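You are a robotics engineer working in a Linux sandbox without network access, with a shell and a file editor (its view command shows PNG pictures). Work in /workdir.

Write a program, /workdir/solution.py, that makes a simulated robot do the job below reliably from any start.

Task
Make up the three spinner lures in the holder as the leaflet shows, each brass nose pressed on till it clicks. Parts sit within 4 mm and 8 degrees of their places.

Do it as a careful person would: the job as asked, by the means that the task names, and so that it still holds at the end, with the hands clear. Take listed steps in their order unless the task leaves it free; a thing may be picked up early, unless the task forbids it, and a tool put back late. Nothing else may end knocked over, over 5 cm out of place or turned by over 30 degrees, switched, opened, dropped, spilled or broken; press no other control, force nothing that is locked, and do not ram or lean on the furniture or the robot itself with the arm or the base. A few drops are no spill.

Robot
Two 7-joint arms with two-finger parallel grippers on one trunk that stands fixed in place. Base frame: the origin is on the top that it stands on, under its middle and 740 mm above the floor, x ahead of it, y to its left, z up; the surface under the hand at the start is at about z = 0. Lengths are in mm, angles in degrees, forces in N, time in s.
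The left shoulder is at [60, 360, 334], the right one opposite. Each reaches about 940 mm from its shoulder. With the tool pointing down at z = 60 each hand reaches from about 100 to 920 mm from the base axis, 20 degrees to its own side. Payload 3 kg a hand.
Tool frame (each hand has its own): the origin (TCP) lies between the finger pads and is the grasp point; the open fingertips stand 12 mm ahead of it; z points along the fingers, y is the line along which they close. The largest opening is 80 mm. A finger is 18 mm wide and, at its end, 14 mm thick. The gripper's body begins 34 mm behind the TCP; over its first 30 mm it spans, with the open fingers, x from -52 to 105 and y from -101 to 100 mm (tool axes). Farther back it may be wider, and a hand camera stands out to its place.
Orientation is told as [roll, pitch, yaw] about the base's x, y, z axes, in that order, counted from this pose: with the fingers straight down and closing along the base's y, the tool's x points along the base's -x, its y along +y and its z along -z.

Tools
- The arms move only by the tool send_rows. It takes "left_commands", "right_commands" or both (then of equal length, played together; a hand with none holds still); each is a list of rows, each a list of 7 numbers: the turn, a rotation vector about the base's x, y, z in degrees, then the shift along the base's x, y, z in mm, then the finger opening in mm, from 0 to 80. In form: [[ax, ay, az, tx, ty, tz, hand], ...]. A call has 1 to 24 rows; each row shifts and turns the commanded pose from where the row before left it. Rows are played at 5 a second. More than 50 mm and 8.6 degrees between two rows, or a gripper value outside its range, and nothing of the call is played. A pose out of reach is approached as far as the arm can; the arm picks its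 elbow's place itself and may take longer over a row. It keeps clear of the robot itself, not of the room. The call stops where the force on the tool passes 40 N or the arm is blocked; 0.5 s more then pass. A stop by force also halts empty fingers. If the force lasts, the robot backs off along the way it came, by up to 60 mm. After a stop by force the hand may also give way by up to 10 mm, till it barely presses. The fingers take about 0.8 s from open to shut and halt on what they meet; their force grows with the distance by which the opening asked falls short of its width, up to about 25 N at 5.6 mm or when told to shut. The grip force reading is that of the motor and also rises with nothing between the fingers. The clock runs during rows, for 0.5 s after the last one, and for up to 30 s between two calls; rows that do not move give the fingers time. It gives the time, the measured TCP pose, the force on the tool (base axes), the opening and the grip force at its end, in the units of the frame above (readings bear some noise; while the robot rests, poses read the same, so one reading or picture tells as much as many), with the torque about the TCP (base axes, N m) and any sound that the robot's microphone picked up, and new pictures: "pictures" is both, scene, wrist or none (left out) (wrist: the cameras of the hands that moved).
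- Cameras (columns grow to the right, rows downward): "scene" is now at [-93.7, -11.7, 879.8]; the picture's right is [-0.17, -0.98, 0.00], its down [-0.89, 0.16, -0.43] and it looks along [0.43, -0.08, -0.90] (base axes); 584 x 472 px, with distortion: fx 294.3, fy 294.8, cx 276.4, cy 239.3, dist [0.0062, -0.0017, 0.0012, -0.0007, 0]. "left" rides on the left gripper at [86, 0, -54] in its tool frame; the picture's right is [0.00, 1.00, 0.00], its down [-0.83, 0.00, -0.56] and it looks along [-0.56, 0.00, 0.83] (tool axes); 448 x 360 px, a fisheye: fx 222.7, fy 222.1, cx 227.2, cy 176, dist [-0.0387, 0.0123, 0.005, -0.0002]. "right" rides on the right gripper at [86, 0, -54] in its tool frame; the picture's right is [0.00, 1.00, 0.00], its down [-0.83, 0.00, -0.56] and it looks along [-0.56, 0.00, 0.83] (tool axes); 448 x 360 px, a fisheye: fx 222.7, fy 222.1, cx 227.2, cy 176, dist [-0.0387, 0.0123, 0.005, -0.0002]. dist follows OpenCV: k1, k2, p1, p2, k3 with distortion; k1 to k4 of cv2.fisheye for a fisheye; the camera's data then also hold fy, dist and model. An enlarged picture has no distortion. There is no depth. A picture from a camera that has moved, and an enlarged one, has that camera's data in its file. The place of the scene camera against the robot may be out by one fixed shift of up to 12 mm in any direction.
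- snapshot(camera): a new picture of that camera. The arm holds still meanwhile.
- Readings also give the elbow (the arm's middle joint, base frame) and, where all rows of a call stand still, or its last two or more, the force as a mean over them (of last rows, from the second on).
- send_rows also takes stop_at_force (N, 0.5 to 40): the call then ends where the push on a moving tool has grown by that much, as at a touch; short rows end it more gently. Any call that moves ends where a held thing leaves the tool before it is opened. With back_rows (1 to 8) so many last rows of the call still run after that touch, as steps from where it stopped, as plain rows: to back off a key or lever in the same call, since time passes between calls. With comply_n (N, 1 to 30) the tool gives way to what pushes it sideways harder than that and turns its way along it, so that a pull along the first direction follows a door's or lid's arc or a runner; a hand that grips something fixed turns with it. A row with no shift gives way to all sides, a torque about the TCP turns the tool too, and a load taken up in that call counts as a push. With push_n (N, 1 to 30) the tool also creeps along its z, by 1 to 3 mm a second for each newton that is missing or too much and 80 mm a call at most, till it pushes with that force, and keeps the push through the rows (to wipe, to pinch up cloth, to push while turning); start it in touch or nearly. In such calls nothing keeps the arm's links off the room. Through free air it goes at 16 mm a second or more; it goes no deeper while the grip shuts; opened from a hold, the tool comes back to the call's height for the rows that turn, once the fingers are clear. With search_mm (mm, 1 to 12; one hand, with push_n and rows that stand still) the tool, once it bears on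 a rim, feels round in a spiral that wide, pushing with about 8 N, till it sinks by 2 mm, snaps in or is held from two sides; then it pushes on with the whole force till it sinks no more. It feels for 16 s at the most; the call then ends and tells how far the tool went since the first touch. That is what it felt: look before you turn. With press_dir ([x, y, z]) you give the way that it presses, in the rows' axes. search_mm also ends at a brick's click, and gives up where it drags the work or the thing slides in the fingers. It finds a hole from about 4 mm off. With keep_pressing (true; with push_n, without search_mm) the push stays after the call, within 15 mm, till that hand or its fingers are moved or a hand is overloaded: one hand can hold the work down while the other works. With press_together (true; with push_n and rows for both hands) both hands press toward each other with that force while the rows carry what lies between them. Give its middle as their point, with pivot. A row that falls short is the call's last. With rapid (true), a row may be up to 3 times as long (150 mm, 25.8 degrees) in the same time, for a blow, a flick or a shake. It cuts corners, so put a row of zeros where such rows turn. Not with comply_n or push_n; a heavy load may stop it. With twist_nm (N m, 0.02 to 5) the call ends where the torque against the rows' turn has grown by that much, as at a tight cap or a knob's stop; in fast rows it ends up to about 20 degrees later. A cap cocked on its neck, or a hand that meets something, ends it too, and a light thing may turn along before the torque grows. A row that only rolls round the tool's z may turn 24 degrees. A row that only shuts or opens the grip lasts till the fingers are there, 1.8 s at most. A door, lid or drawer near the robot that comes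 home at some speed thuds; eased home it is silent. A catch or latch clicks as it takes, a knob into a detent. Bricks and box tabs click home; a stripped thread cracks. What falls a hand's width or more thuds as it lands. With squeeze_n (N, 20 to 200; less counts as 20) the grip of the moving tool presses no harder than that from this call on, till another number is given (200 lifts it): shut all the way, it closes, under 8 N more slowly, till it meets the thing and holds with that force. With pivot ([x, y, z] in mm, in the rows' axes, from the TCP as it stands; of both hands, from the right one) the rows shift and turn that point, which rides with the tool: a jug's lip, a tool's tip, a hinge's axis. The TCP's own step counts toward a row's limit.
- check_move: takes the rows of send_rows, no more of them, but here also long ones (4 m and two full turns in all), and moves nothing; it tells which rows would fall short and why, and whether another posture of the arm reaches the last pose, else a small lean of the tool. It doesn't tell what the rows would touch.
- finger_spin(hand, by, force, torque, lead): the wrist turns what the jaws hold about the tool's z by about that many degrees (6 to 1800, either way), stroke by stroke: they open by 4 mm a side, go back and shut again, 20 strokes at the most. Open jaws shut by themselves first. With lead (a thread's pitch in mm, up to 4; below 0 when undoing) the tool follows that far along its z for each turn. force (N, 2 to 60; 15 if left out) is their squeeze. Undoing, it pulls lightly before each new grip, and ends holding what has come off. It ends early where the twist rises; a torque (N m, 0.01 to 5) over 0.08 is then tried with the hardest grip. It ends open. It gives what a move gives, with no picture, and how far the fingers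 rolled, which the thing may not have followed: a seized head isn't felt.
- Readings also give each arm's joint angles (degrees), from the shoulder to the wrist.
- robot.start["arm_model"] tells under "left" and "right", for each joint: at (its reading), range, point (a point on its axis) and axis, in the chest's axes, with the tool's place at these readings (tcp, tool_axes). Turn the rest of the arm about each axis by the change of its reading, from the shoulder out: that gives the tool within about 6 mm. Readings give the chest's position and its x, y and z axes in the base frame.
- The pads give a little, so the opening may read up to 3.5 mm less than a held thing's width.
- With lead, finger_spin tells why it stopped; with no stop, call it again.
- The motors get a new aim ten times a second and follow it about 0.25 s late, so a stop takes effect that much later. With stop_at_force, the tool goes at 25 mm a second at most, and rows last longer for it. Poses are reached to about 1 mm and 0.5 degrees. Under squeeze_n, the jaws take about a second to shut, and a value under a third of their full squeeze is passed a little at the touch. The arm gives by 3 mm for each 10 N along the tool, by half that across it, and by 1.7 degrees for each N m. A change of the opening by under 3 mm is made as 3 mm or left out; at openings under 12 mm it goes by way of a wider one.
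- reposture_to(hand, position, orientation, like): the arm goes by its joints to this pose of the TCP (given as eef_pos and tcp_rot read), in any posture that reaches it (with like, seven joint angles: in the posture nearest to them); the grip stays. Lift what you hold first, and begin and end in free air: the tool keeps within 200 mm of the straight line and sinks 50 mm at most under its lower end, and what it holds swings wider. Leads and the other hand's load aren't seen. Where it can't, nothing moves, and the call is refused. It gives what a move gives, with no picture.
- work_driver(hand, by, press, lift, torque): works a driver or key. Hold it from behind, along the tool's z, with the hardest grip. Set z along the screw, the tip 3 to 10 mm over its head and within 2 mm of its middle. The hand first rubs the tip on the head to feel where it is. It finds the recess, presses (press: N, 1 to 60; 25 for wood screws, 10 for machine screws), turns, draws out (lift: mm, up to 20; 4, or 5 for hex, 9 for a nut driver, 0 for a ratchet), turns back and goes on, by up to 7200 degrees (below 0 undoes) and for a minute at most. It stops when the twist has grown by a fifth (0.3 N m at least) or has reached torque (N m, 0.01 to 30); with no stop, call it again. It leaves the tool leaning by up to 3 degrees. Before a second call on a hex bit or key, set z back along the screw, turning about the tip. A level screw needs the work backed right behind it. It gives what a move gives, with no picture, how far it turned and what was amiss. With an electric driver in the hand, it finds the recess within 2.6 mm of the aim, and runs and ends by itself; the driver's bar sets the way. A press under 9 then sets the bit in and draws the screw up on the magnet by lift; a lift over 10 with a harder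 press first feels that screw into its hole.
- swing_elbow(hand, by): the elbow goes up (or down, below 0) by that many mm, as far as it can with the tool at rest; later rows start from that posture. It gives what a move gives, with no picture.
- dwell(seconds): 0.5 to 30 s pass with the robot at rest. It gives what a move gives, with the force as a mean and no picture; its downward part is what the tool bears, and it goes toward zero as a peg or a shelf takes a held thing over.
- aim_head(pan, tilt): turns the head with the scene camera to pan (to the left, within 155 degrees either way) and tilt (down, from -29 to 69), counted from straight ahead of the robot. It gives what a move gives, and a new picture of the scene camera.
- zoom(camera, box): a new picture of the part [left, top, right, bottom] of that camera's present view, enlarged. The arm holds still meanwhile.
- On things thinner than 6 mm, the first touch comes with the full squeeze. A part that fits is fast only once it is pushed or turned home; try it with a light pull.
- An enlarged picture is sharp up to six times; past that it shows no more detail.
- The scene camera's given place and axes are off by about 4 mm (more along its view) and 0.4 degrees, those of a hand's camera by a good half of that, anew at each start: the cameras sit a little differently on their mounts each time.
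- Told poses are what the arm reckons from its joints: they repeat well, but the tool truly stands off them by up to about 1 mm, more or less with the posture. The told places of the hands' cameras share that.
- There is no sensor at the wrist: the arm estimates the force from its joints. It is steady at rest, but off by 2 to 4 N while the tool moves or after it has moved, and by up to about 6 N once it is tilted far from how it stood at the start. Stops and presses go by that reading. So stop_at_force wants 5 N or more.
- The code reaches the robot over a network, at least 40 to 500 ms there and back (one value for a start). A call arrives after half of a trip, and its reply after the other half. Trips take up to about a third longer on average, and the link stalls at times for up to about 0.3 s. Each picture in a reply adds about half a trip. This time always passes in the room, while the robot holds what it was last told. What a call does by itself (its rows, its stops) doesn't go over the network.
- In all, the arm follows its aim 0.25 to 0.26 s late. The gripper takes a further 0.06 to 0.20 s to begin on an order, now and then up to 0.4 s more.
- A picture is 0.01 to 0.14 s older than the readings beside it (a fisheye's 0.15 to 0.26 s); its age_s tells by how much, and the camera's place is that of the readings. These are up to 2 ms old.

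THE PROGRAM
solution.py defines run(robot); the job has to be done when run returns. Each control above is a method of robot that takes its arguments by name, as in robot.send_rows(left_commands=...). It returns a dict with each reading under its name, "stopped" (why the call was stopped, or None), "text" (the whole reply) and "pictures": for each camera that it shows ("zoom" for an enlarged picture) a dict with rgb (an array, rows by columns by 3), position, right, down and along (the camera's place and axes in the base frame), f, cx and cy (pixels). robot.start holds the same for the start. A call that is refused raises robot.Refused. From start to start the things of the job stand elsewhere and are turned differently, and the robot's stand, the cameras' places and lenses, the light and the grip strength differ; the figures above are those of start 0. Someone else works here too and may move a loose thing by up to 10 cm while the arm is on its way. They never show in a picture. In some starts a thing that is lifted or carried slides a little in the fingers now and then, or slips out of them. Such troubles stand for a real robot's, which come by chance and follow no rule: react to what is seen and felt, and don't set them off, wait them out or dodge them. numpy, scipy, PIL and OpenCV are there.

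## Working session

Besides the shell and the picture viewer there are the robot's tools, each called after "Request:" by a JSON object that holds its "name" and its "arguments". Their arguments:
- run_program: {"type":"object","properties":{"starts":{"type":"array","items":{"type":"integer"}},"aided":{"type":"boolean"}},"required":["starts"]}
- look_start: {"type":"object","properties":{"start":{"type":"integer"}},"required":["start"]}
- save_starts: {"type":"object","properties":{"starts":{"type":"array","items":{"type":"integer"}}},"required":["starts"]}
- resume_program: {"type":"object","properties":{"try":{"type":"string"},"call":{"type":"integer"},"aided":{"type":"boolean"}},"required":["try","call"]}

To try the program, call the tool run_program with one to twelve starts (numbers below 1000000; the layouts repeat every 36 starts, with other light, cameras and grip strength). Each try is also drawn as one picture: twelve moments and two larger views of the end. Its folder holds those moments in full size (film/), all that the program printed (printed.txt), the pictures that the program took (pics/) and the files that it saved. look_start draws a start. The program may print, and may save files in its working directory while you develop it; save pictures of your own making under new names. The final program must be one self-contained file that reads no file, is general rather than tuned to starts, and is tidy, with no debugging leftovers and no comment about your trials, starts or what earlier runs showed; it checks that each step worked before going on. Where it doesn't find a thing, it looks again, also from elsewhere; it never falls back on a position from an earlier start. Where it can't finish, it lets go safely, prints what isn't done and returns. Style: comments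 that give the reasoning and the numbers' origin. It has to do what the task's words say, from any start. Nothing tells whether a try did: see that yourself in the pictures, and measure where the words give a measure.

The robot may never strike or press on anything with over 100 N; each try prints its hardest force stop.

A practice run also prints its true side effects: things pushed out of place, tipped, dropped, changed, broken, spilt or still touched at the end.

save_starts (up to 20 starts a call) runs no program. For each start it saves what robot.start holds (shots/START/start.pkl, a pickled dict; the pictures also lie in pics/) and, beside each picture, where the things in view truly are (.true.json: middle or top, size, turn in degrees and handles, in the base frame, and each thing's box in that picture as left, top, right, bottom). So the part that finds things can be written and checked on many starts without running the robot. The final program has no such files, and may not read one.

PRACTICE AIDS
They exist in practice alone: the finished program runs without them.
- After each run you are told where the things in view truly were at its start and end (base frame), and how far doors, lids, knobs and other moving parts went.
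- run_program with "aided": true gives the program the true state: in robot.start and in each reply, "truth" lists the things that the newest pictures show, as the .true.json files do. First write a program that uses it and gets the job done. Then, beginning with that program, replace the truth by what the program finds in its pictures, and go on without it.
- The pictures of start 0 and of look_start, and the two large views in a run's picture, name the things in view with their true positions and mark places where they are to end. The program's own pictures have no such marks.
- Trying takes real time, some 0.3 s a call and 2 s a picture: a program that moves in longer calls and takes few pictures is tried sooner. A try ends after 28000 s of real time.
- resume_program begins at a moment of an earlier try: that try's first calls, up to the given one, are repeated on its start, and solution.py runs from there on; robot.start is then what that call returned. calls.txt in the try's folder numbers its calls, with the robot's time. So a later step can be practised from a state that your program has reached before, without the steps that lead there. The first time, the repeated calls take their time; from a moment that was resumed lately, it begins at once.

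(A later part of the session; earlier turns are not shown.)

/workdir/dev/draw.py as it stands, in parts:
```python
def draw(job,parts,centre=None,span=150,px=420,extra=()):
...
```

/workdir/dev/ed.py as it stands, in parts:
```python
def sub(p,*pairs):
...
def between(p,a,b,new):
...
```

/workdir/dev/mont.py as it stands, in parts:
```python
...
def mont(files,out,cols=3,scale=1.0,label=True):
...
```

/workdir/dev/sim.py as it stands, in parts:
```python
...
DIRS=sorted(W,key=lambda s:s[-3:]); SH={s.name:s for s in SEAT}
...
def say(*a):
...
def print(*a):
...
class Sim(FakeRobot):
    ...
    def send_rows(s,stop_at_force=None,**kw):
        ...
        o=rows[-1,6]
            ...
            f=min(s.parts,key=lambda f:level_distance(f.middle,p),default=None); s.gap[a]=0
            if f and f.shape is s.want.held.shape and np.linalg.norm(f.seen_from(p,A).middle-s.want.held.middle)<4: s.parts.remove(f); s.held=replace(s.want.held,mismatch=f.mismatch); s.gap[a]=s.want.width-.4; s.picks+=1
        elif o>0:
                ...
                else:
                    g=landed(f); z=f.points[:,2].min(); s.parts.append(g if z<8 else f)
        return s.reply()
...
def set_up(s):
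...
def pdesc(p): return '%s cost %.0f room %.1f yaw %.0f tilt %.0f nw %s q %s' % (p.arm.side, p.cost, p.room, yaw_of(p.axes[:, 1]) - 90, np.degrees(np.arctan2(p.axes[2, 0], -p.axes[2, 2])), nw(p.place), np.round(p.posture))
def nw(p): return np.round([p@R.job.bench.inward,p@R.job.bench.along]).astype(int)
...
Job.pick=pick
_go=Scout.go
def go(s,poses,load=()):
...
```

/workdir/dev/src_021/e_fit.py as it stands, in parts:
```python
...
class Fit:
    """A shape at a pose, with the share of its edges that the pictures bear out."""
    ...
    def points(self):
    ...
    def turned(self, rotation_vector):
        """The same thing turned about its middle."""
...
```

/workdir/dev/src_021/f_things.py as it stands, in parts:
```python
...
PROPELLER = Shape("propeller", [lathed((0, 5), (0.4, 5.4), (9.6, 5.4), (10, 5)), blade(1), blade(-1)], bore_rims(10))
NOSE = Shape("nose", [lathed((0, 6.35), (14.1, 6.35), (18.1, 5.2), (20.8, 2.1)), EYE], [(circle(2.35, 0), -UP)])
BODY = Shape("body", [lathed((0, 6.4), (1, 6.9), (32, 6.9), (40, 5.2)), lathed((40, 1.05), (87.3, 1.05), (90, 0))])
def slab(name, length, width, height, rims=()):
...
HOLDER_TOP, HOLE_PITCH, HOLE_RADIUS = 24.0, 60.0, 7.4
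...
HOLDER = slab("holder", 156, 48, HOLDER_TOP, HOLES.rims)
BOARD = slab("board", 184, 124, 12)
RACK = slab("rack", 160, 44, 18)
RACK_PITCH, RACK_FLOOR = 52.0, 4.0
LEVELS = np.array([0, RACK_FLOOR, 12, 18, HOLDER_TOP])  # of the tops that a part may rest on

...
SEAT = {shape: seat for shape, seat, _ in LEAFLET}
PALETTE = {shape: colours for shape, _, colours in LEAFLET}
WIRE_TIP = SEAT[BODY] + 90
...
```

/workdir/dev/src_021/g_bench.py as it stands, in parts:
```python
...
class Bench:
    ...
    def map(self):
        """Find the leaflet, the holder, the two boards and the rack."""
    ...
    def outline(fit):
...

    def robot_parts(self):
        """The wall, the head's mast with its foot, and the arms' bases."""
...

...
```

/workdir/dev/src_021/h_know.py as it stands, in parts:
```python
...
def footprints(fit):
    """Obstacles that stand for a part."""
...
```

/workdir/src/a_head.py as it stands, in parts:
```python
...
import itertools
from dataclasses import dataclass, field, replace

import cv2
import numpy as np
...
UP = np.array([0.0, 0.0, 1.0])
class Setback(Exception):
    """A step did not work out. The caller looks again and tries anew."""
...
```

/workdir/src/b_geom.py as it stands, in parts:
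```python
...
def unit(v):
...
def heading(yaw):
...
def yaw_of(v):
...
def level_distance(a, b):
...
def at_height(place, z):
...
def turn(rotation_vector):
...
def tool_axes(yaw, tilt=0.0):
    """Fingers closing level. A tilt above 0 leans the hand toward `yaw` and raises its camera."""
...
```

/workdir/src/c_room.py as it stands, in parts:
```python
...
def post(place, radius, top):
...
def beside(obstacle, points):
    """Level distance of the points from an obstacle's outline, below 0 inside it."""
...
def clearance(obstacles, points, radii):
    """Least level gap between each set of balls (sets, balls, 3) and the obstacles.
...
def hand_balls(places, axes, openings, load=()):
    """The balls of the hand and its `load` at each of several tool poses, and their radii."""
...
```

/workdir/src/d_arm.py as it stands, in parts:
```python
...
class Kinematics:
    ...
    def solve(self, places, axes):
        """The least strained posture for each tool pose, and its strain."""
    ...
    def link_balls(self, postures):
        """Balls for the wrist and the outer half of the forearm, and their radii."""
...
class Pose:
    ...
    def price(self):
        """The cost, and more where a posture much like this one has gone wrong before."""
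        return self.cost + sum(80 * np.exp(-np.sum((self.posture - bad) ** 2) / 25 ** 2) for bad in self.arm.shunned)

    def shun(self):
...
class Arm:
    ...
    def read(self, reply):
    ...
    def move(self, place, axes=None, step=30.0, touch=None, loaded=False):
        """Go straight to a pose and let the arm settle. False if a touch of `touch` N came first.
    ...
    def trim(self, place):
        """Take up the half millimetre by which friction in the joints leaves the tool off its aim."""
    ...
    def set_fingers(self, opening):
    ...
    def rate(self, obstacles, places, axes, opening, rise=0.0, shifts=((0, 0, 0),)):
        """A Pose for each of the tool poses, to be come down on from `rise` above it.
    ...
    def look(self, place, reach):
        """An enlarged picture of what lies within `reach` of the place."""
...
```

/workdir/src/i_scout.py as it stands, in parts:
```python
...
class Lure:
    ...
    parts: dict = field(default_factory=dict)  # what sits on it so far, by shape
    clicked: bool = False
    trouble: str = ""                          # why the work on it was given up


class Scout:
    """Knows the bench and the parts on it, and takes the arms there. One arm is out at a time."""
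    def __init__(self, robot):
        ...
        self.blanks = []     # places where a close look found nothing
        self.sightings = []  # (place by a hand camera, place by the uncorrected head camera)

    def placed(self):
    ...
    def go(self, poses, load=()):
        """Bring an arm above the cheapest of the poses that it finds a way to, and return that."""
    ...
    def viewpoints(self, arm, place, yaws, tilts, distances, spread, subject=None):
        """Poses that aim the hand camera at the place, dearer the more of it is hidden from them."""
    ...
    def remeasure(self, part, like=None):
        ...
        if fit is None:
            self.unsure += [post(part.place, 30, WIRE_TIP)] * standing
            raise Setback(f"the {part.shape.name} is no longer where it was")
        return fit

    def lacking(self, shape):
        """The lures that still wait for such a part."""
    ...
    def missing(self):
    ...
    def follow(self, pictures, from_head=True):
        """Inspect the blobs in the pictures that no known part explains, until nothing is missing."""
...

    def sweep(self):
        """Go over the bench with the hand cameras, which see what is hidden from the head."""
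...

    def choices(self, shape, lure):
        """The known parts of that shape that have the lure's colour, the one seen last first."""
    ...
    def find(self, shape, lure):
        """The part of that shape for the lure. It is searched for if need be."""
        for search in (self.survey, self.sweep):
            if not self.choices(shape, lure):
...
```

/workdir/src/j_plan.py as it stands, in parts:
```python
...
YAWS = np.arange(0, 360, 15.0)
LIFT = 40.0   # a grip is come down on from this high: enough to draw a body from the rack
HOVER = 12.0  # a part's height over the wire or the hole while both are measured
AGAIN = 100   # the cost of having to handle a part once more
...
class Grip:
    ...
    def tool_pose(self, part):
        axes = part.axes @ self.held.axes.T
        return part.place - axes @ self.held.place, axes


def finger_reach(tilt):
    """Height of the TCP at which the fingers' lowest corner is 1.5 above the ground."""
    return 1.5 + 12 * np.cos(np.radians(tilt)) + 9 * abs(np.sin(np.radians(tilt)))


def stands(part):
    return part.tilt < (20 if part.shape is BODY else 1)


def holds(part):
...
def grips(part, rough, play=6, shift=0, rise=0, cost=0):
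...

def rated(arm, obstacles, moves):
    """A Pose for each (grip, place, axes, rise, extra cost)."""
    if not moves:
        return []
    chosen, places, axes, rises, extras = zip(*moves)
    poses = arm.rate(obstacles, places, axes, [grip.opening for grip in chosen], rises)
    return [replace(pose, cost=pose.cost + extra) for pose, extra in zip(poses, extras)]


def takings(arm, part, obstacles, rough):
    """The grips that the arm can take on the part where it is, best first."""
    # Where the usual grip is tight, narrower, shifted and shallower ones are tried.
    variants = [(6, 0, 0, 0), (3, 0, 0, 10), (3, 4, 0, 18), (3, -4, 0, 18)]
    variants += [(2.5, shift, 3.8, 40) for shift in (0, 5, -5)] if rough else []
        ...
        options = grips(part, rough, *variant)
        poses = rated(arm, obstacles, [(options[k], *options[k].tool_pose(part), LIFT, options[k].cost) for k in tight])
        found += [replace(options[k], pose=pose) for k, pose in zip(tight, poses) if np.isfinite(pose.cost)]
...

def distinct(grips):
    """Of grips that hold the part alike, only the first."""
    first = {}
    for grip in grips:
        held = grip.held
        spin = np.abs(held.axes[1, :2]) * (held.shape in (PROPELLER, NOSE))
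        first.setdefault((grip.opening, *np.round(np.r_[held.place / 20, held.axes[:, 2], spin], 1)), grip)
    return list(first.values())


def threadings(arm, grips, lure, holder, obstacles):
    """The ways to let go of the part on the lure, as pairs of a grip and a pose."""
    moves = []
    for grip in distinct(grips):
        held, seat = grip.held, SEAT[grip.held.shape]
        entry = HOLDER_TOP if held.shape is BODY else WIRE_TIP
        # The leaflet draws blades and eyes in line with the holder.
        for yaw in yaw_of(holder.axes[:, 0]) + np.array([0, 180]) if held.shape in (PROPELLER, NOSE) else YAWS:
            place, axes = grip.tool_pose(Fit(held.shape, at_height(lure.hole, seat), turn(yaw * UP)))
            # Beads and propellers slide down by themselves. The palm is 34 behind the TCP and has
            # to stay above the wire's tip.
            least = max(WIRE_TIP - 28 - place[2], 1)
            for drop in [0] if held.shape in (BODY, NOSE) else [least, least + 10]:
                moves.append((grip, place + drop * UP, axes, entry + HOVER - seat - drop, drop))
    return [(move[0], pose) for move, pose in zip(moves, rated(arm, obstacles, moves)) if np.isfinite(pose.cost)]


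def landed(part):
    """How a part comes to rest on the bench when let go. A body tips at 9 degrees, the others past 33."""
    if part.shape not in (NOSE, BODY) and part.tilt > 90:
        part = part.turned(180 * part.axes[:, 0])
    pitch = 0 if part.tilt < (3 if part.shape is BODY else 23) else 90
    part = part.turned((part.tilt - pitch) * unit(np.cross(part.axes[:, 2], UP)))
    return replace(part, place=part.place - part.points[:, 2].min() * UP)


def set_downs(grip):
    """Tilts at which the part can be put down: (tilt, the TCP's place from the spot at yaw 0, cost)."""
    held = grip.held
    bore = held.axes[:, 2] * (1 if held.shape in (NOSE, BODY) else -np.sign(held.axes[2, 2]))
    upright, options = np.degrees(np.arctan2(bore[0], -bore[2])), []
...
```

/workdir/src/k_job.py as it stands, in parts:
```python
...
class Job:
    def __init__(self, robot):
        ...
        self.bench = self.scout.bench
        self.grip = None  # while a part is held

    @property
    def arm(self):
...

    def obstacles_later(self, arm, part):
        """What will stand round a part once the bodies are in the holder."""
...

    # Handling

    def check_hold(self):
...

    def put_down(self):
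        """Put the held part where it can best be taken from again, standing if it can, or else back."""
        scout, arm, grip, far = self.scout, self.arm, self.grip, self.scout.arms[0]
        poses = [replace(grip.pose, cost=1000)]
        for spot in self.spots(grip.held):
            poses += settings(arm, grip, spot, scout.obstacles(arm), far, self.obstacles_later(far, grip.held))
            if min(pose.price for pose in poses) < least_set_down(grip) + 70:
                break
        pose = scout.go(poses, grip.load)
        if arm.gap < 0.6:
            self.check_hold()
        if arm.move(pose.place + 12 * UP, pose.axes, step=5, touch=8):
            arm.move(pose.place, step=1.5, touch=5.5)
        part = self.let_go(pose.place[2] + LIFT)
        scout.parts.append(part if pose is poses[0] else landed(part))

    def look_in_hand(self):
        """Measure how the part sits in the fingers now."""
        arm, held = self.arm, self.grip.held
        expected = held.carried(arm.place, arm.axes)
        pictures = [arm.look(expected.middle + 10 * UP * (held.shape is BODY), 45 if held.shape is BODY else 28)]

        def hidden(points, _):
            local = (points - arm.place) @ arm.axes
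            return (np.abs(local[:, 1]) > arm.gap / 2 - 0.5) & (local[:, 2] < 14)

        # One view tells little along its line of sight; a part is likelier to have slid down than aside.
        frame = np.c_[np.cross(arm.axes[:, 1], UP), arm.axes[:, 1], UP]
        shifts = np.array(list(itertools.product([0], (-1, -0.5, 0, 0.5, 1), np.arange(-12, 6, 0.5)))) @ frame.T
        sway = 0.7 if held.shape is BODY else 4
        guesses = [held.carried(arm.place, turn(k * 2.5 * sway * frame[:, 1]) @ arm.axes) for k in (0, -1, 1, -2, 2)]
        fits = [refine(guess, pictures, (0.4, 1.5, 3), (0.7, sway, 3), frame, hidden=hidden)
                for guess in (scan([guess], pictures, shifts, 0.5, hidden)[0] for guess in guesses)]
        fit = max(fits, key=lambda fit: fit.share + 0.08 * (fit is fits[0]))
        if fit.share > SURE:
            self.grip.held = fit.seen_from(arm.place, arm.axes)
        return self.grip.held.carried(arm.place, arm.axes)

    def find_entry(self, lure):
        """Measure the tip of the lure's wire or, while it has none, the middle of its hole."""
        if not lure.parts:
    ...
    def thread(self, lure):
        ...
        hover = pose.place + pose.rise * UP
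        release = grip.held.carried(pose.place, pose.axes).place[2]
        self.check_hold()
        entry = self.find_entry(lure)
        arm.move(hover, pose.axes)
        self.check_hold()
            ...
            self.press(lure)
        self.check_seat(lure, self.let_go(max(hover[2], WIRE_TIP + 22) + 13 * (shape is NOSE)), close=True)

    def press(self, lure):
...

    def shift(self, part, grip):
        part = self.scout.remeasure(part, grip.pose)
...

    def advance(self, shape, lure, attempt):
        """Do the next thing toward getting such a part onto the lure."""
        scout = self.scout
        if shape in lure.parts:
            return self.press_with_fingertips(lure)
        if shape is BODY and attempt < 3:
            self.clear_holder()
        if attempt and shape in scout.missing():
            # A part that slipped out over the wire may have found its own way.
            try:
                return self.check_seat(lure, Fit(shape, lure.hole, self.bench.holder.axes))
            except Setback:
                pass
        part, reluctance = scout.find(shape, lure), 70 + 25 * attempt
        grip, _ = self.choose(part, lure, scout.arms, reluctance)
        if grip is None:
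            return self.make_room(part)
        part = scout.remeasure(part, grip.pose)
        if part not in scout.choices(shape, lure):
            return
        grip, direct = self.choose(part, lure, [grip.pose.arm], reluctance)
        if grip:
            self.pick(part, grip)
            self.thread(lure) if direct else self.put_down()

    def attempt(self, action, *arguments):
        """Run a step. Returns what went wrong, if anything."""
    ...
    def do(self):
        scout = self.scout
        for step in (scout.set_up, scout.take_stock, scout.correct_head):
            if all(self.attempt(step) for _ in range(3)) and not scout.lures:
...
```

```bash
cd /workdir; python - <<'E'
exec(open('dev/ed.py').read())
between('j_plan.py','def rated(','def takings(','''def rated(arm, obstacles, moves):
    """A Pose for each (opening, place, axes, rise, extra cost). Equal poses are rated once."""
    if not moves:
        return []
    openings, places, axes, rises, extras = map(np.array, zip(*moves))
    keys = np.round(np.c_[openings, places, 30 * axes.reshape(-1, 9), rises] + 0.123)
    _, first, same = np.unique(keys, axis=0, return_index=True, return_inverse=True)
    poses = arm.rate(obstacles, places[first], axes[first], openings[first], rises[first])
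    return [replace(poses[k], place=place, axes=own_axes, cost=poses[k].cost + extra)
            for k, place, own_axes, extra in zip(same.ravel(), places, axes, extras)]


''')
sub('j_plan.py',("        poses = rated(arm, obstacles, [(options[k], *options[k].tool_pose(part), LIFT, options[k].cost) for k in tight])",
"        poses = rated(arm, obstacles, [options[k].taking(part) for k in tight])"),
('''        return part.place - axes @ self.held.place, axes
''','''        return part.place - axes @ self.held.place, axes

    def taking(self, part):
        return self.opening, *self.tool_pose(part), LIFT, self.cost

    @cached_property
    def likeness(self):
        """Equal for grips that hold the part alike, whichever side they come from."""
        held = self.held
        spin = np.abs(held.axes[1, :2]) * (held.shape in (PROPELLER, NOSE))
        return self.opening, *np.round(np.r_[held.place / 20, held.axes[:, 2], spin], 1)
'''))
sub('a_head.py',("from dataclasses import dataclass, field, replace\n","from dataclasses import dataclass, field, replace\nfrom functools import cached_property\n"))
between('j_plan.py','def distinct(',None,'''def distinct(grips):
    """Of grips that hold the part alike, only the first."""
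    return list({grip.likeness: grip for grip in grips[::-1]}.values())


def threadings(arm, grips, lure, holder, obstacles):
    """The ways to let go of the part on the lure, as pairs of a grip and a pose."""
    chosen, moves = [], []
    for grip in distinct(grips):
        shape, seat = grip.held.shape, SEAT[grip.held.shape]
        entry = HOLDER_TOP if shape is BODY else WIRE_TIP
        # The leaflet draws blades and eyes in line with the holder.
        for yaw in yaw_of(holder.axes[:, 0]) + np.array([0, 180]) if shape in (PROPELLER, NOSE) else YAWS:
            place, axes = grip.tool_pose(Fit(shape, at_height(lure.hole, seat), turn(yaw * UP)))
            # Beads and propellers slide down by themselves. The palm is 34 behind the TCP and has
            # to stay above the wire's tip.
            least = max(WIRE_TIP - 28 - place[2], 1)
            for drop in [0] if shape in (BODY, NOSE) else [least, least + 10]:
                chosen.append(grip)
                moves.append((grip.opening, place + drop * UP, axes, entry + HOVER - seat - drop, drop))
    return [(grip, pose) for grip, pose in zip(chosen, rated(arm, obstacles, moves)) if np.isfinite(pose.cost)]


def landed(part, ground=0):
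    """How a part comes to rest when let go. A body tips at 9 degrees, the others past 33."""
    if part.shape not in (NOSE, BODY) and part.tilt > 90:
        part = part.turned(180 * part.axes[:, 0])
    pitch = 0 if part.tilt < (3 if part.shape is BODY else 23) else 90
    part = part.turned((part.tilt - pitch) * unit(np.cross(part.axes[:, 2], UP)))
    return replace(part, place=part.place + (ground - part.points[:, 2].min()) * UP)


def set_downs(grip):
    """Tilts at which the part can be put down: (tilt, the TCP's place from the spot at yaw 0, cost)."""
    held = grip.held
    bore = held.axes[:, 2] * (1 if held.shape in (NOSE, BODY) else -np.sign(held.axes[2, 2]))
    upright, options = np.degrees(np.arctan2(bore[0], -bore[2])), []
    # Past -30 the camera would meet the bench, past 50 the back of the hand.
    standing = {round(np.clip(upright, *span)) for span in ((-30, 50), (-24, 45), (-12, 24))}
    # What cannot be stood up is laid down much as it lay.
    lying = {grip.tilt, grip.tilt - np.clip(grip.tilt, -24, 24)}
    for tilt in standing | lying:
        carried = held.carried(np.zeros(3), tool_axes(0, tilt))
        resting = 0.3 - carried.points[:, 2].min()
        drop = max(finger_reach(tilt) - resting, 0)
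        if stands(landed(carried)):
            options.append((tilt, at_height(-carried.middle, resting + drop), 1.2 * abs(tilt - upright) + 3 * drop))
        elif tilt in lying:
            options.append((tilt, at_height(-carried.middle, resting + drop), AGAIN + 3 * drop))
    return options


def least_set_down(grip):
    return min(cost for _, _, cost in set_downs(grip))


def roominess(obstacles, places):
    """For each place on the bench or a board: 1 if a hand can take a part there from any side, 0 in an obstacle."""
    def wanted(obstacle):
        # Tall things are in the way of the palm and the camera, low ones of the fingers alone.
        rise = obstacle[-1] - places[:, 2]
        return np.select([rise > 33, rise > 8, rise > 1], [145, 60, 35], np.nan)

    return np.fmin.reduce([np.ones(len(places))] + [beside(obstacle, places) / wanted(obstacle) for obstacle in obstacles])


@dataclass(eq=False)
class Drag:
    """A part that leaves no room for a grip is drawn out under the shut fingertips."""
    pose: Pose  # in which they touch its top
    shift: np.ndarray


def drags(arm, part, obstacles, obstacles_then):
    """The arm's ways to drag a part to where there will be more room, with their prices."""
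    core, ground = part.place + part.shape.solids[0] @ part.axes.T, part.points[:, 2].min()
    top = at_height(core[core[:, 2] > core[:, 2].max() - 1].mean(axis=0), core[:, 2].max())
    moves = []
    for yaw, tilt in itertools.product(YAWS, (-24, 0, 24, 45)):
        axes = tool_axes(yaw, tilt)
        # Shut, the fingertips are 18 by 28. Upright they touch with their face, tilted with an edge.
        for x, y in itertools.product([-9 * np.sign(axes[2, 0])] if tilt else (0, -5, 5), (0, -7, 7)):
            moves.append((0, top - axes @ [x, y, 12], axes, LIFT, 0.6 * abs(tilt) + abs(x) + abs(y)))
    poses = sorted((pose for pose in rated(arm, obstacles, moves) if np.isfinite(pose.cost)), key=lambda pose: pose.price)[:40]

    # The part may slide along what it touches, but not into it.
    shifts = np.array([length * heading(yaw) for yaw in YAWS for length in (30, 55, 85)])
    swept = part.points[::2] + (shifts[:, None] * np.linspace(0, 1, 12)[:, None])[:, :, None]
    free = np.ones(len(shifts), bool)
    for obstacle in obstacles:
        if obstacle[-1] > ground + 1 and beside(obstacle, top) < 120:
            gaps = beside(obstacle, swept).min(axis=2)
            free &= gaps.min(axis=1) > min(gaps[0, 0] - 1, 1)
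    shifts = shifts[free]
    costs = 100 * (1 - roominess(obstacles_then, at_height(top, ground) + shifts)) + 0.15 * np.linalg.norm(shifts, axis=1)
    plans = []
    for shift, cost in sorted(zip(shifts, costs - costs.min(initial=100)), key=lambda pair: pair[1])[:8]:
        stages = rated(arm, obstacles, [(0, pose.place + share * shift, pose.axes, LIFT, 0) for pose in poses for share in (0.15, 0.35, 0.65, 1)])
        worst = np.reshape([stage.cost for stage in stages], (-1, 4)).max(axis=1)
        plans += [(pose.price + 0.5 * more + cost, Drag(pose, shift)) for pose, more in zip(poses, worst) if np.isfinite(more)]
    return plans


def best(plans):
    """The cheapest of pairs of a price and a plan."""
    return min(plans, key=lambda plan: plan[0], default=(np.inf, None))


''')
between('k_job.py','    def obstacles_later(','    # Handling','''    def obstacles_later(self, arm, part, but=None):
        """What will stand round a part once the bodies are in the holder, `but` for one lure."""
        bodies = [other for other in self.scout.parts if other.shape is BODY]
        top = SEAT[NOSE] + 27 if part.shape is NOSE else WIRE_TIP
        lures = [lure for lure in self.scout.lures if lure is not but]
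        return self.scout.obstacles(arm, [part, *bodies, *self.scout.placed()]) + [
            thing for lure in lures for thing in (post(lure.hole, 8, top), *self.blades(lure))]

    @staticmethod
    def blades(lure):
        return footprints(lure.parts[PROPELLER]) if PROPELLER in lure.parts else []

    def way_to_shift(self, part, arms, later=False):
        """The price and the best Grip or Drag for getting a part somewhere else, now or `later`."""
        then = {arm: self.obstacles_later(arm, part) for arm in arms}
        obstacles = then if later else {arm: self.scout.obstacles(arm, [part]) for arm in arms}
        found = sorted((grip for arm in arms for grip in takings(arm, part, obstacles[arm], rough=True)),
                       key=lambda grip: grip.pose.price)
        plans = [(grip.pose.price + least_set_down(grip), grip) for grip in distinct(found)]
        # Dragging is less sure than a fair grip, and stands nothing up.
        extra = 60 + AGAIN * (not stands(part))
        if best(plans)[0] > extra + 20 and not (part.shape is BODY and stands(part)):
            plans += [(price + extra, drag) for arm in arms for price, drag in drags(arm, part, obstacles[arm], then[arm])]
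        return best(plans)

    def choose(self, part, lure, arms, reluctance):
        """A Grip or Drag for the part, or None; and whether that takes it straight to the lure."""
        price, grip = best((grip.pose.price + pose.price, grip) for arm in arms for grip, pose in threadings(
            arm, takings(arm, part, self.scout.obstacles(arm, [part]), rough=False),
            lure, self.bench.holder, self.scout.obstacles(arm, lure.parts.values())))
        if price > reluctance:
            shifting_price, plan = self.way_to_shift(part, arms)
            if shifting_price + reluctance < price:
                return plan, False
        return grip, True

    def spots(self, part, next_arm):
        """Places on the bench and the boards to put a part on for `next_arm`, the best first."""
        spots = self.bench.spot(*np.meshgrid(np.arange(-60, 320, 15.0), np.arange(60, 760, 15.0))).reshape(-1, 3)
        for board in self.bench.boards:
            spots[beside(self.bench.outline(board), spots) < -25, 2] = BOARD_TOP
        room = roominess(self.obstacles_later(self.arm, part) + self.scout.obstacles(self.arm), spots)
        cost = 100 * (1 - room) + 0.02 * level_distance(spots.T, self.arm.place)
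        # An arm can turn and tilt its hand most freely at 350 to 530 from its base.
        for arm, weight in ((self.arm, 0.1), (next_arm, 0.25)):
            cost += weight * np.maximum(np.abs(level_distance(spots.T, arm.base) - 440) - 90, 0)
        chosen = []
        for index in np.argsort(cost):
            if len(chosen) < 6 and room[index] > 0.3 and all(level_distance(spots[index], spot) > 45 for spot in chosen):
                chosen.append(spots[index])
        return chosen

    def next_steps(self, arm, part):
        """The grips that would get a part further, each at the cost of all that follows from it."""
        if not stands(part):
            options = [replace(grip, cost=grip.cost + least_set_down(grip)) for grip in grips(part, rough=True)]
            return [grip for grip in options if grip.cost < AGAIN] or options
        lure = self.lure_for(part)
        options, costs = grips(part, rough=False), {}
        for grip, pose in threadings(arm, options, lure, self.bench.holder, self.obstacles_later(arm, part, but=lure)):
            costs[grip.likeness] = min(costs.get(grip.likeness, np.inf), pose.price)
        return [replace(grip, cost=grip.cost + costs[grip.likeness]) for grip in options if grip.likeness in costs]

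    def lure_for(self, part):
        lures = self.scout.lacking(part.shape) or self.scout.lures
        return min(lures, key=lambda lure: part.mismatch[PALETTE[part.shape][lure.mark]])

    def settings(self, spot, next_arm, steps):
        """Poses for putting the held part down on a spot, at a cost that includes the next step.

        `steps` keeps the grips for that step from one spot to the next.
        """
        arm, grip, found = self.arm, self.grip, []
        for tilt, offset, cost in set_downs(grip):
            moves = [(grip.opening, spot + turn(yaw * UP) @ offset, tool_axes(yaw, tilt), LIFT, cost) for yaw in YAWS]
            poses = [pose for pose in rated(arm, self.scout.obstacles(arm), moves) if np.isfinite(pose.cost)]
            landings = [landed(grip.held.carried(pose.place, pose.axes), spot[2]) for pose in poses]
            if poses:
                if tilt not in steps:
                    steps[tilt] = self.next_steps(next_arm, landings[0])
                moves = [step.taking(landing) for landing in landings for step in steps[tilt]]
                costs = [pose.price for pose in rated(next_arm, self.obstacles_later(next_arm, grip.held), moves)]
                onward = np.reshape(costs, (len(poses), -1)).min(axis=1, initial=3 * AGAIN)
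                found += [replace(pose, cost=pose.cost + more) for pose, more in zip(poses, onward)]
        return found

''')
between('k_job.py','    def put_down(','    def look_in_hand(','''    def put_down(self):
        """Put the held part where it can best be taken from again, standing if it can, or else back."""
        scout, arm, grip = self.scout, self.arm, self.grip
        back = replace(grip.pose, cost=10 * AGAIN)
        steps = {next_arm: {} for next_arm in (scout.arms[0], arm)}
        spots = [(rank, spot, next_arm) for next_arm in steps for rank, spot in enumerate(self.spots(grip.held, next_arm))]
        poses = [back]
        for rank, spot, next_arm in sorted(spots, key=lambda entry: entry[0]):
            if min(pose.price for pose in poses) > least_set_down(grip) + 60 + 10 * rank:
                poses += self.settings(spot, next_arm, steps[next_arm])
        pose = scout.go(poses, grip.load)
        if arm.gap < 0.6:
            self.check_hold()
        if arm.move(pose.place + 12 * UP, pose.axes, step=5, touch=8):
            arm.move(pose.place, step=1.5, touch=5.5)
        part = self.let_go(pose.place[2] + LIFT)
        if pose.cost > 3 * AGAIN:
            # This leads nowhere, so the next try is to go differently.
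            pose.shun()
            grip.pose.shun()
        scout.parts.append(part if pose is back else landed(part, self.bench.ground(part.middle)))

    def drag(self, part, drag):
        scout, arm, pose = self.scout, drag.pose.arm, drag.pose
        scout.go([pose])
        pose.shun()  # should the part stay where it is, the next try is to go differently
        arm.set_fingers(0)
        if not arm.move(pose.place + 5 * UP, pose.axes, step=5, touch=8):
            raise Setback(f"the hand met something over the {part.shape.name}")
        arm.trim(pose.place + 5 * UP)
        if arm.move(arm.aim - 9 * UP, step=1, touch=5.5):
            raise Setback(f"the {part.shape.name} is not under the fingertips")
        # The arm gives by 0.3 mm for each newton, so this presses with about 4 N.
        arm.move(arm.aim - 1.2 * UP, loaded=True)
        arm.move(arm.aim + drag.shift, step=3, touch=14, loaded=True)
        arm.move(arm.place + LIFT * UP, step=5)
        scout.parts.remove(part)
        scout.parts.append(replace(part, place=part.place + at_height(arm.place - pose.place, 0)))

''')
between('k_job.py','    def shift(','    def advance(','''    def carry_out(self, part, plan):
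        if isinstance(plan, Drag):
            self.drag(part, plan)
        else:
            self.pick(part, plan)
            self.put_down()

    def shift(self, part, plan):
        """Get a part out of the way."""
        part = self.scout.remeasure(part, plan.pose)
        _, plan = self.way_to_shift(part, [plan.pose.arm])
        if plan is None:
            raise Setback(f"no room to take the {part.shape.name}")
        self.carry_out(part, plan)
        self.scout.remeasure(self.scout.parts[-1])

    def clear_holder(self):
        """Move away the parts that the wires would make hard to get at."""
        scout, left = self.scout, []
        for _ in range(ATTEMPTS):
            if scout.missing():
                self.attempt(scout.search_near)
            parts = [part for part in scout.parts if part.shape is not BODY and part not in left
                     and beside(self.bench.outline(self.bench.holder), part.middle) < 110]
            for part in parts:
                later, _ = self.way_to_shift(part, scout.arms, later=True)
                now, plan = self.way_to_shift(part, scout.arms) if later > 45 else (np.inf, None)
                if now + 20 < later:
                    print(f"moving the {part.colour} {part.shape.name} away from the holder")
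                    self.attempt(self.shift, part, plan)
                    break
                left.append(part)
            else:
                return

    def make_room(self, part):
        for other in sorted(self.scout.parts, key=lambda other: level_distance(other.middle, part.middle)):
            if other is not part and level_distance(other.middle, part.middle) < 110:
                _, plan = self.way_to_shift(other, self.scout.arms)
                if plan:
                    return self.shift(other, plan)
        raise Setback(f"no room to take the {part.colour} {part.shape.name}")

''')
between('k_job.py','    def advance(','    def attempt(','''    def advance(self, shape, lure, attempt):
        """Do the next thing toward getting such a part onto the lure."""
        scout = self.scout
        if shape in lure.parts:
            return self.press_with_fingertips(lure)
        if lure.doubtful:
            # A part that left the fingers over the lure may have found its own way.
            lure.doubtful = False
            return self.check_seat(lure, Fit(shape, lure.hole, self.bench.holder.axes))
        part, reluctance = scout.find(shape, lure), 70 + 25 * attempt
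        plan, _ = self.choose(part, lure, scout.arms, reluctance)
        if plan is None:
            return self.make_room(part)
        part = scout.remeasure(part, plan.pose)
        if part not in scout.choices(shape, lure):
            return
        plan, direct = self.choose(part, lure, [plan.pose.arm], reluctance)
        if plan and direct:
            self.pick(part, plan)
            self.thread(lure)
        elif plan:
            self.carry_out(part, plan)

''')
sub('k_job.py',("        for step in (scout.set_up, scout.take_stock, scout.correct_head):","        for step in (scout.set_up, scout.take_stock, scout.correct_head, self.clear_holder):"),
("        release = grip.held.carried(pose.place, pose.axes).place[2]\n        self.check_hold()\n","        release = grip.held.carried(pose.place, pose.axes).place[2]\n        self.check_hold()\n        lure.doubtful = True\n"),
("        self.check_seat(lure, self.let_go(max(hover[2], WIRE_TIP + 22) + 13 * (shape is NOSE)), close=True)","        self.check_seat(lure, self.let_go(max(hover[2], WIRE_TIP + 22) + 13 * (shape is NOSE)), close=True)\n        lure.doubtful = False"),
("            self.grip = None\n            raise Setback(f\"the {name} is not in the fingers\")","            self.grip = None\n            self.scout.clues.append(self.arm.place)\n            raise Setback(f\"the {name} is not in the fingers\")"),
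("        back = replace(grip.pose, cost=10 * AGAIN)\n","        for lure in scout.lures:\n            lure.doubtful = False\n        back = replace(grip.pose, cost=10 * AGAIN)\n"))
sub('i_scout.py',("    clicked: bool = False\n","    clicked: bool = False\n    doubtful: bool = False                     # whether a part may have got onto it unseen\n"),
("        self.sightings = []  #","        self.clues = []      # places near which a part has gone missing\n        self.sightings = []  #"),
("            self.unsure += [post(part.place, 30, WIRE_TIP)] * standing\n","            self.unsure += [post(part.place, 30, WIRE_TIP)] * standing\n            self.clues.append(part.middle)\n"),
("        for search in (self.survey, self.sweep):","        for search in (self.search_near, self.survey, self.search_everywhere):"))
between('i_scout.py','    def sweep(','    def choices(','''    def sweep(self, places):
        """Search round the places with the hand cameras, which see what is hidden from the head."""
        for place in places:
            if not self.missing():
                break
            try:
                pose = self.go([pose for arm in self.arms for pose in
                                self.viewpoints(arm, at_height(place, 8), range(0, 360, 45), (0, 20, 40), (200,), 0)])
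                self.follow([pose.arm.look(at_height(place, 8), 135)], from_head=False)
            except Setback:
                continue

    def search_near(self):
        clues, self.clues = self.clues, []
        self.sweep(clues[::-1])

    def search_everywhere(self):
        self.sweep([self.bench.spot(inward, along) for along in (400, 200, 600, 0, 800) for inward in (100, -100, 300)])

''')
sub('f_things.py',("BOARD = slab(\"board\", 184, 124, 12)","BOARD_TOP = 12.0\nBOARD = slab(\"board\", 184, 124, BOARD_TOP)"),("RACK_FLOOR, 12, 18,","RACK_FLOOR, BOARD_TOP, 18,"))
sub('g_bench.py',("    def robot_parts(self):","""    def ground(self, place):
        return BOARD_TOP * any(beside(self.outline(board), place) < 0 for board in self.boards)

    def robot_parts(self):"""))
sub('d_arm.py',('''        return self.cost + sum(80''','''        return self.cost + sum(80'''))
s=open('dev/sim.py').read()
s=s.replace("g=landed(f); z=f.points[:,2].min(); s.parts.append(g if z<8 else f)","s.parts.append(landed(f,s.job.bench.ground(f.middle)))")
s=s.replace("_go=Scout.go","""_drag=Job.drag
def drag(s,part,d):
    R.want=None; say('drag',part.shape.name,nw(part.middle),'by',nw(d.shift),pdesc(d.pose)); R.notes.append('drag %s %s %.0f r%.1f'%(part.shape.name,nw(part.middle),d.pose.cost,d.pose.room))
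    s.scout.go([d.pose]); d.pose.shun(); s.arm.set_fingers(0); s.arm.move(d.pose.place,d.pose.axes); s.arm.move(d.pose.place+d.shift); s.arm.move(s.arm.aim+40*UP)
    f=min(R.parts,key=lambda f:level_distance(f.middle,part.middle)); f.place=f.place+d.shift; f.place[2]+=s.bench.ground(f.middle)-f.points[:,2].min(); s.scout.parts.remove(part); s.scout.parts.append(replace(f))
Job.drag=drag
_go=Scout.go""").replace("if f and f.shape is s.want.held.shape","if f and s.want and f.shape is s.want.held.shape")
open('dev/sim.py','w').write(s)
E
cat > dev/both.sh <<'E'
#!/bin/sh
# usage: both.sh "argsA" "argsB"
cd /workdir; export OMP_NUM_THREADS=1 OPENBLAS_NUM_THREADS=1
python dev/sim.py $1 > /tmp/a.txt 2>&1 & python dev/sim.py $2 > /tmp/b.txt 2>&1; wait; cat /tmp/a.txt /tmp/b.txt | cut -c1-330 | sed 's/ away from the holder//g'
E
chmod +x dev/both.sh; dev/both.sh "3:0 4:0 5:0 1:0" "7:0 8:0 14:0 0:0"
```

```text
3 0 OK  calls 800 pics 153 picks 21 cpu 76 | moving the brass nose; drag nose [126 391] 60 r3.6; drag nose [ 32 435] 62 r8.8
4 0 OK  calls 800 pics 151 picks 22 cpu 83 | drag propeller [143 260] 9 r15.0; dear nose [ 80 277] 61 r4.7
5 0 OK  calls 776 pics 151 picks 23 cpu 59 | 
1 0 FAIL calls 639 pics 126 picks 17 cpu 56 | no room to take the gold propeller x9; dear nose [286 562] 61 r3.5
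7 0 OK  calls 796 pics 155 picks 21 cpu 69 | moving the gold propeller; moving the pink big bead x2; drag big bead [ 53 392] 19 r7.1; dear nose [-52 670] 120 r1.6
8 0 OK  calls 805 pics 155 picks 21 cpu 84 | moving the gold propeller; drag nose [131 398] 51 r6.8; drag nose [157 413] 15 r11.0; drag nose [157 443] 30 r15.0; dear nose [ 75 254] 61 r4.1
14 0 OK  calls 784 pics 151 picks 21 cpu 76 | moving the white small bead; drag small bead [ 56 407] 23 r5.7; dear nose [135 456] 104 r1.9
0 0 FAIL calls 743 pics 153 picks 18 cpu 82 | moving the silver propeller; dear propeller [ 37 472] 65 r3.5; dear small bead [-15  83] 95 r3.6 x10; no arm finds a way there x10
```

```bash
cd /workdir; export OMP_NUM_THREADS=1 OPENBLAS_NUM_THREADS=1; cat > /tmp/t.py <<'E'
exec(open('/workdir/dev/sim.py').read().split("if __name__")[0]); exec(open('/workdir/dev/draw.py').read())
P=builtins.print; ims=[]
for i,n,w in [(1,72,76),(0,-15,82),(7,-61,666)]:
    R=Sim(DIRS[i],0); job=R.job=Job(R); job.scout.set_up(); b=job.bench; s=job.scout; s.parts=[p for p in R.parts if p.shape is not BODY]; s.unsure=[]
    p=min(s.parts,key=lambda p:level_distance(p.place,b.spot(n,w)))
    for arm in s.arms:
        obs=job.obstacles_later(arm,p); G=takings(arm,p,obs,True); D=sorted(drags(arm,p,obs,obs),key=lambda x:x[0])
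        P(i,arm.side,len(G),len(D)); [P('  ',pdesc(g.pose)) for g in G[:3]]; [P('  D',round(c),pdesc(d.pose)) for c,d in D[:2]]
        T=[(y,t) for y in YAWS for t in (-24,0,24,45)]; A=np.array([tool_axes(*x) for x in T]); X=np.array([at_height(p.middle,24)]*len(T))
        room=clearance(obs,*hand_balls(X,A,0)); q,st=arm.joints.solve(X,A); link=clearance(obs,*arm.joints.link_balls(q))
        P('   hand ok',(room>1.5).sum(),'ik',np.isfinite(st).sum(),'both',((room>1.5)&np.isfinite(st)).sum(),'link',np.round(link[(room>1.5)&np.isfinite(st)]))
    ims.append(draw(job,s.parts,p.middle,250,500))
mont(ims,'/workdir/v/m.png',3,1)
E
rm -f v/m.png; python /tmp/t.py; ls runs/017_start108/pics | head -30
```

```text
1 left 0 0
   hand ok 1 ik 92 both 1 link [-2.]
1 right 0 0
   hand ok 1 ik 93 both 1 link [-2.]
0 left 0 0
   hand ok 0 ik 91 both 0 link []
0 right 1 0
   right cost 95 room 3.6 yaw -240 tilt -30 nw [-17  88] q [  93.    3.    0.  166.  141.   21. -167.]
   hand ok 0 ik 72 both 0 link []
7 left 0 0
   hand ok 0 ik 0 both 0 link []
7 right 33 320
   right cost 54 room 3.8 yaw -61 tilt 36 nw [-49 670] q [-28.  22.  -0. 132.  22.  59.  16.]
   right cost 58 room 7.7 yaw -61 tilt 36 nw [-48 667] q [-28.  22.  -0. 133.  22.  59.  16.]
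   right cost 58 room 6.5 yaw -241 tilt -30 nw [-48 667] q [ -26.   19.   -0.  137.   21.   52. -163.]
  D 27 right cost 18 room 15.0 yaw -240 tilt 0 nw [-55 669] q [ -22.   10.   -0.  155.    0.   15. -142.]
  D 27 right cost 18 room 15.0 yaw -240 tilt 0 nw [-55 669] q [ -22.   10.   -0.  155.    0.   15. -142.]
   hand ok 0 ik 93 both 0 link []
000_left.json
000_left.png
000_right.json
000_right.png
000_scene.json
000_scene.png
008_scene.json
008_scene.png
009_zoom.json
009_zoom.png
010_zoom.json
010_zoom.png
011_zoom.json
011_zoom.png
012_zoom.json
012_zoom.png
013_zoom.json
013_zoom.png
014_zoom.json
014_zoom.png
015_zoom.json
015_zoom.png
016_zoom.json
016_zoom.png
017_scene.json
017_scene.png
018_zoom.json
018_zoom.png
023_zoom.json
023_zoom.png
```

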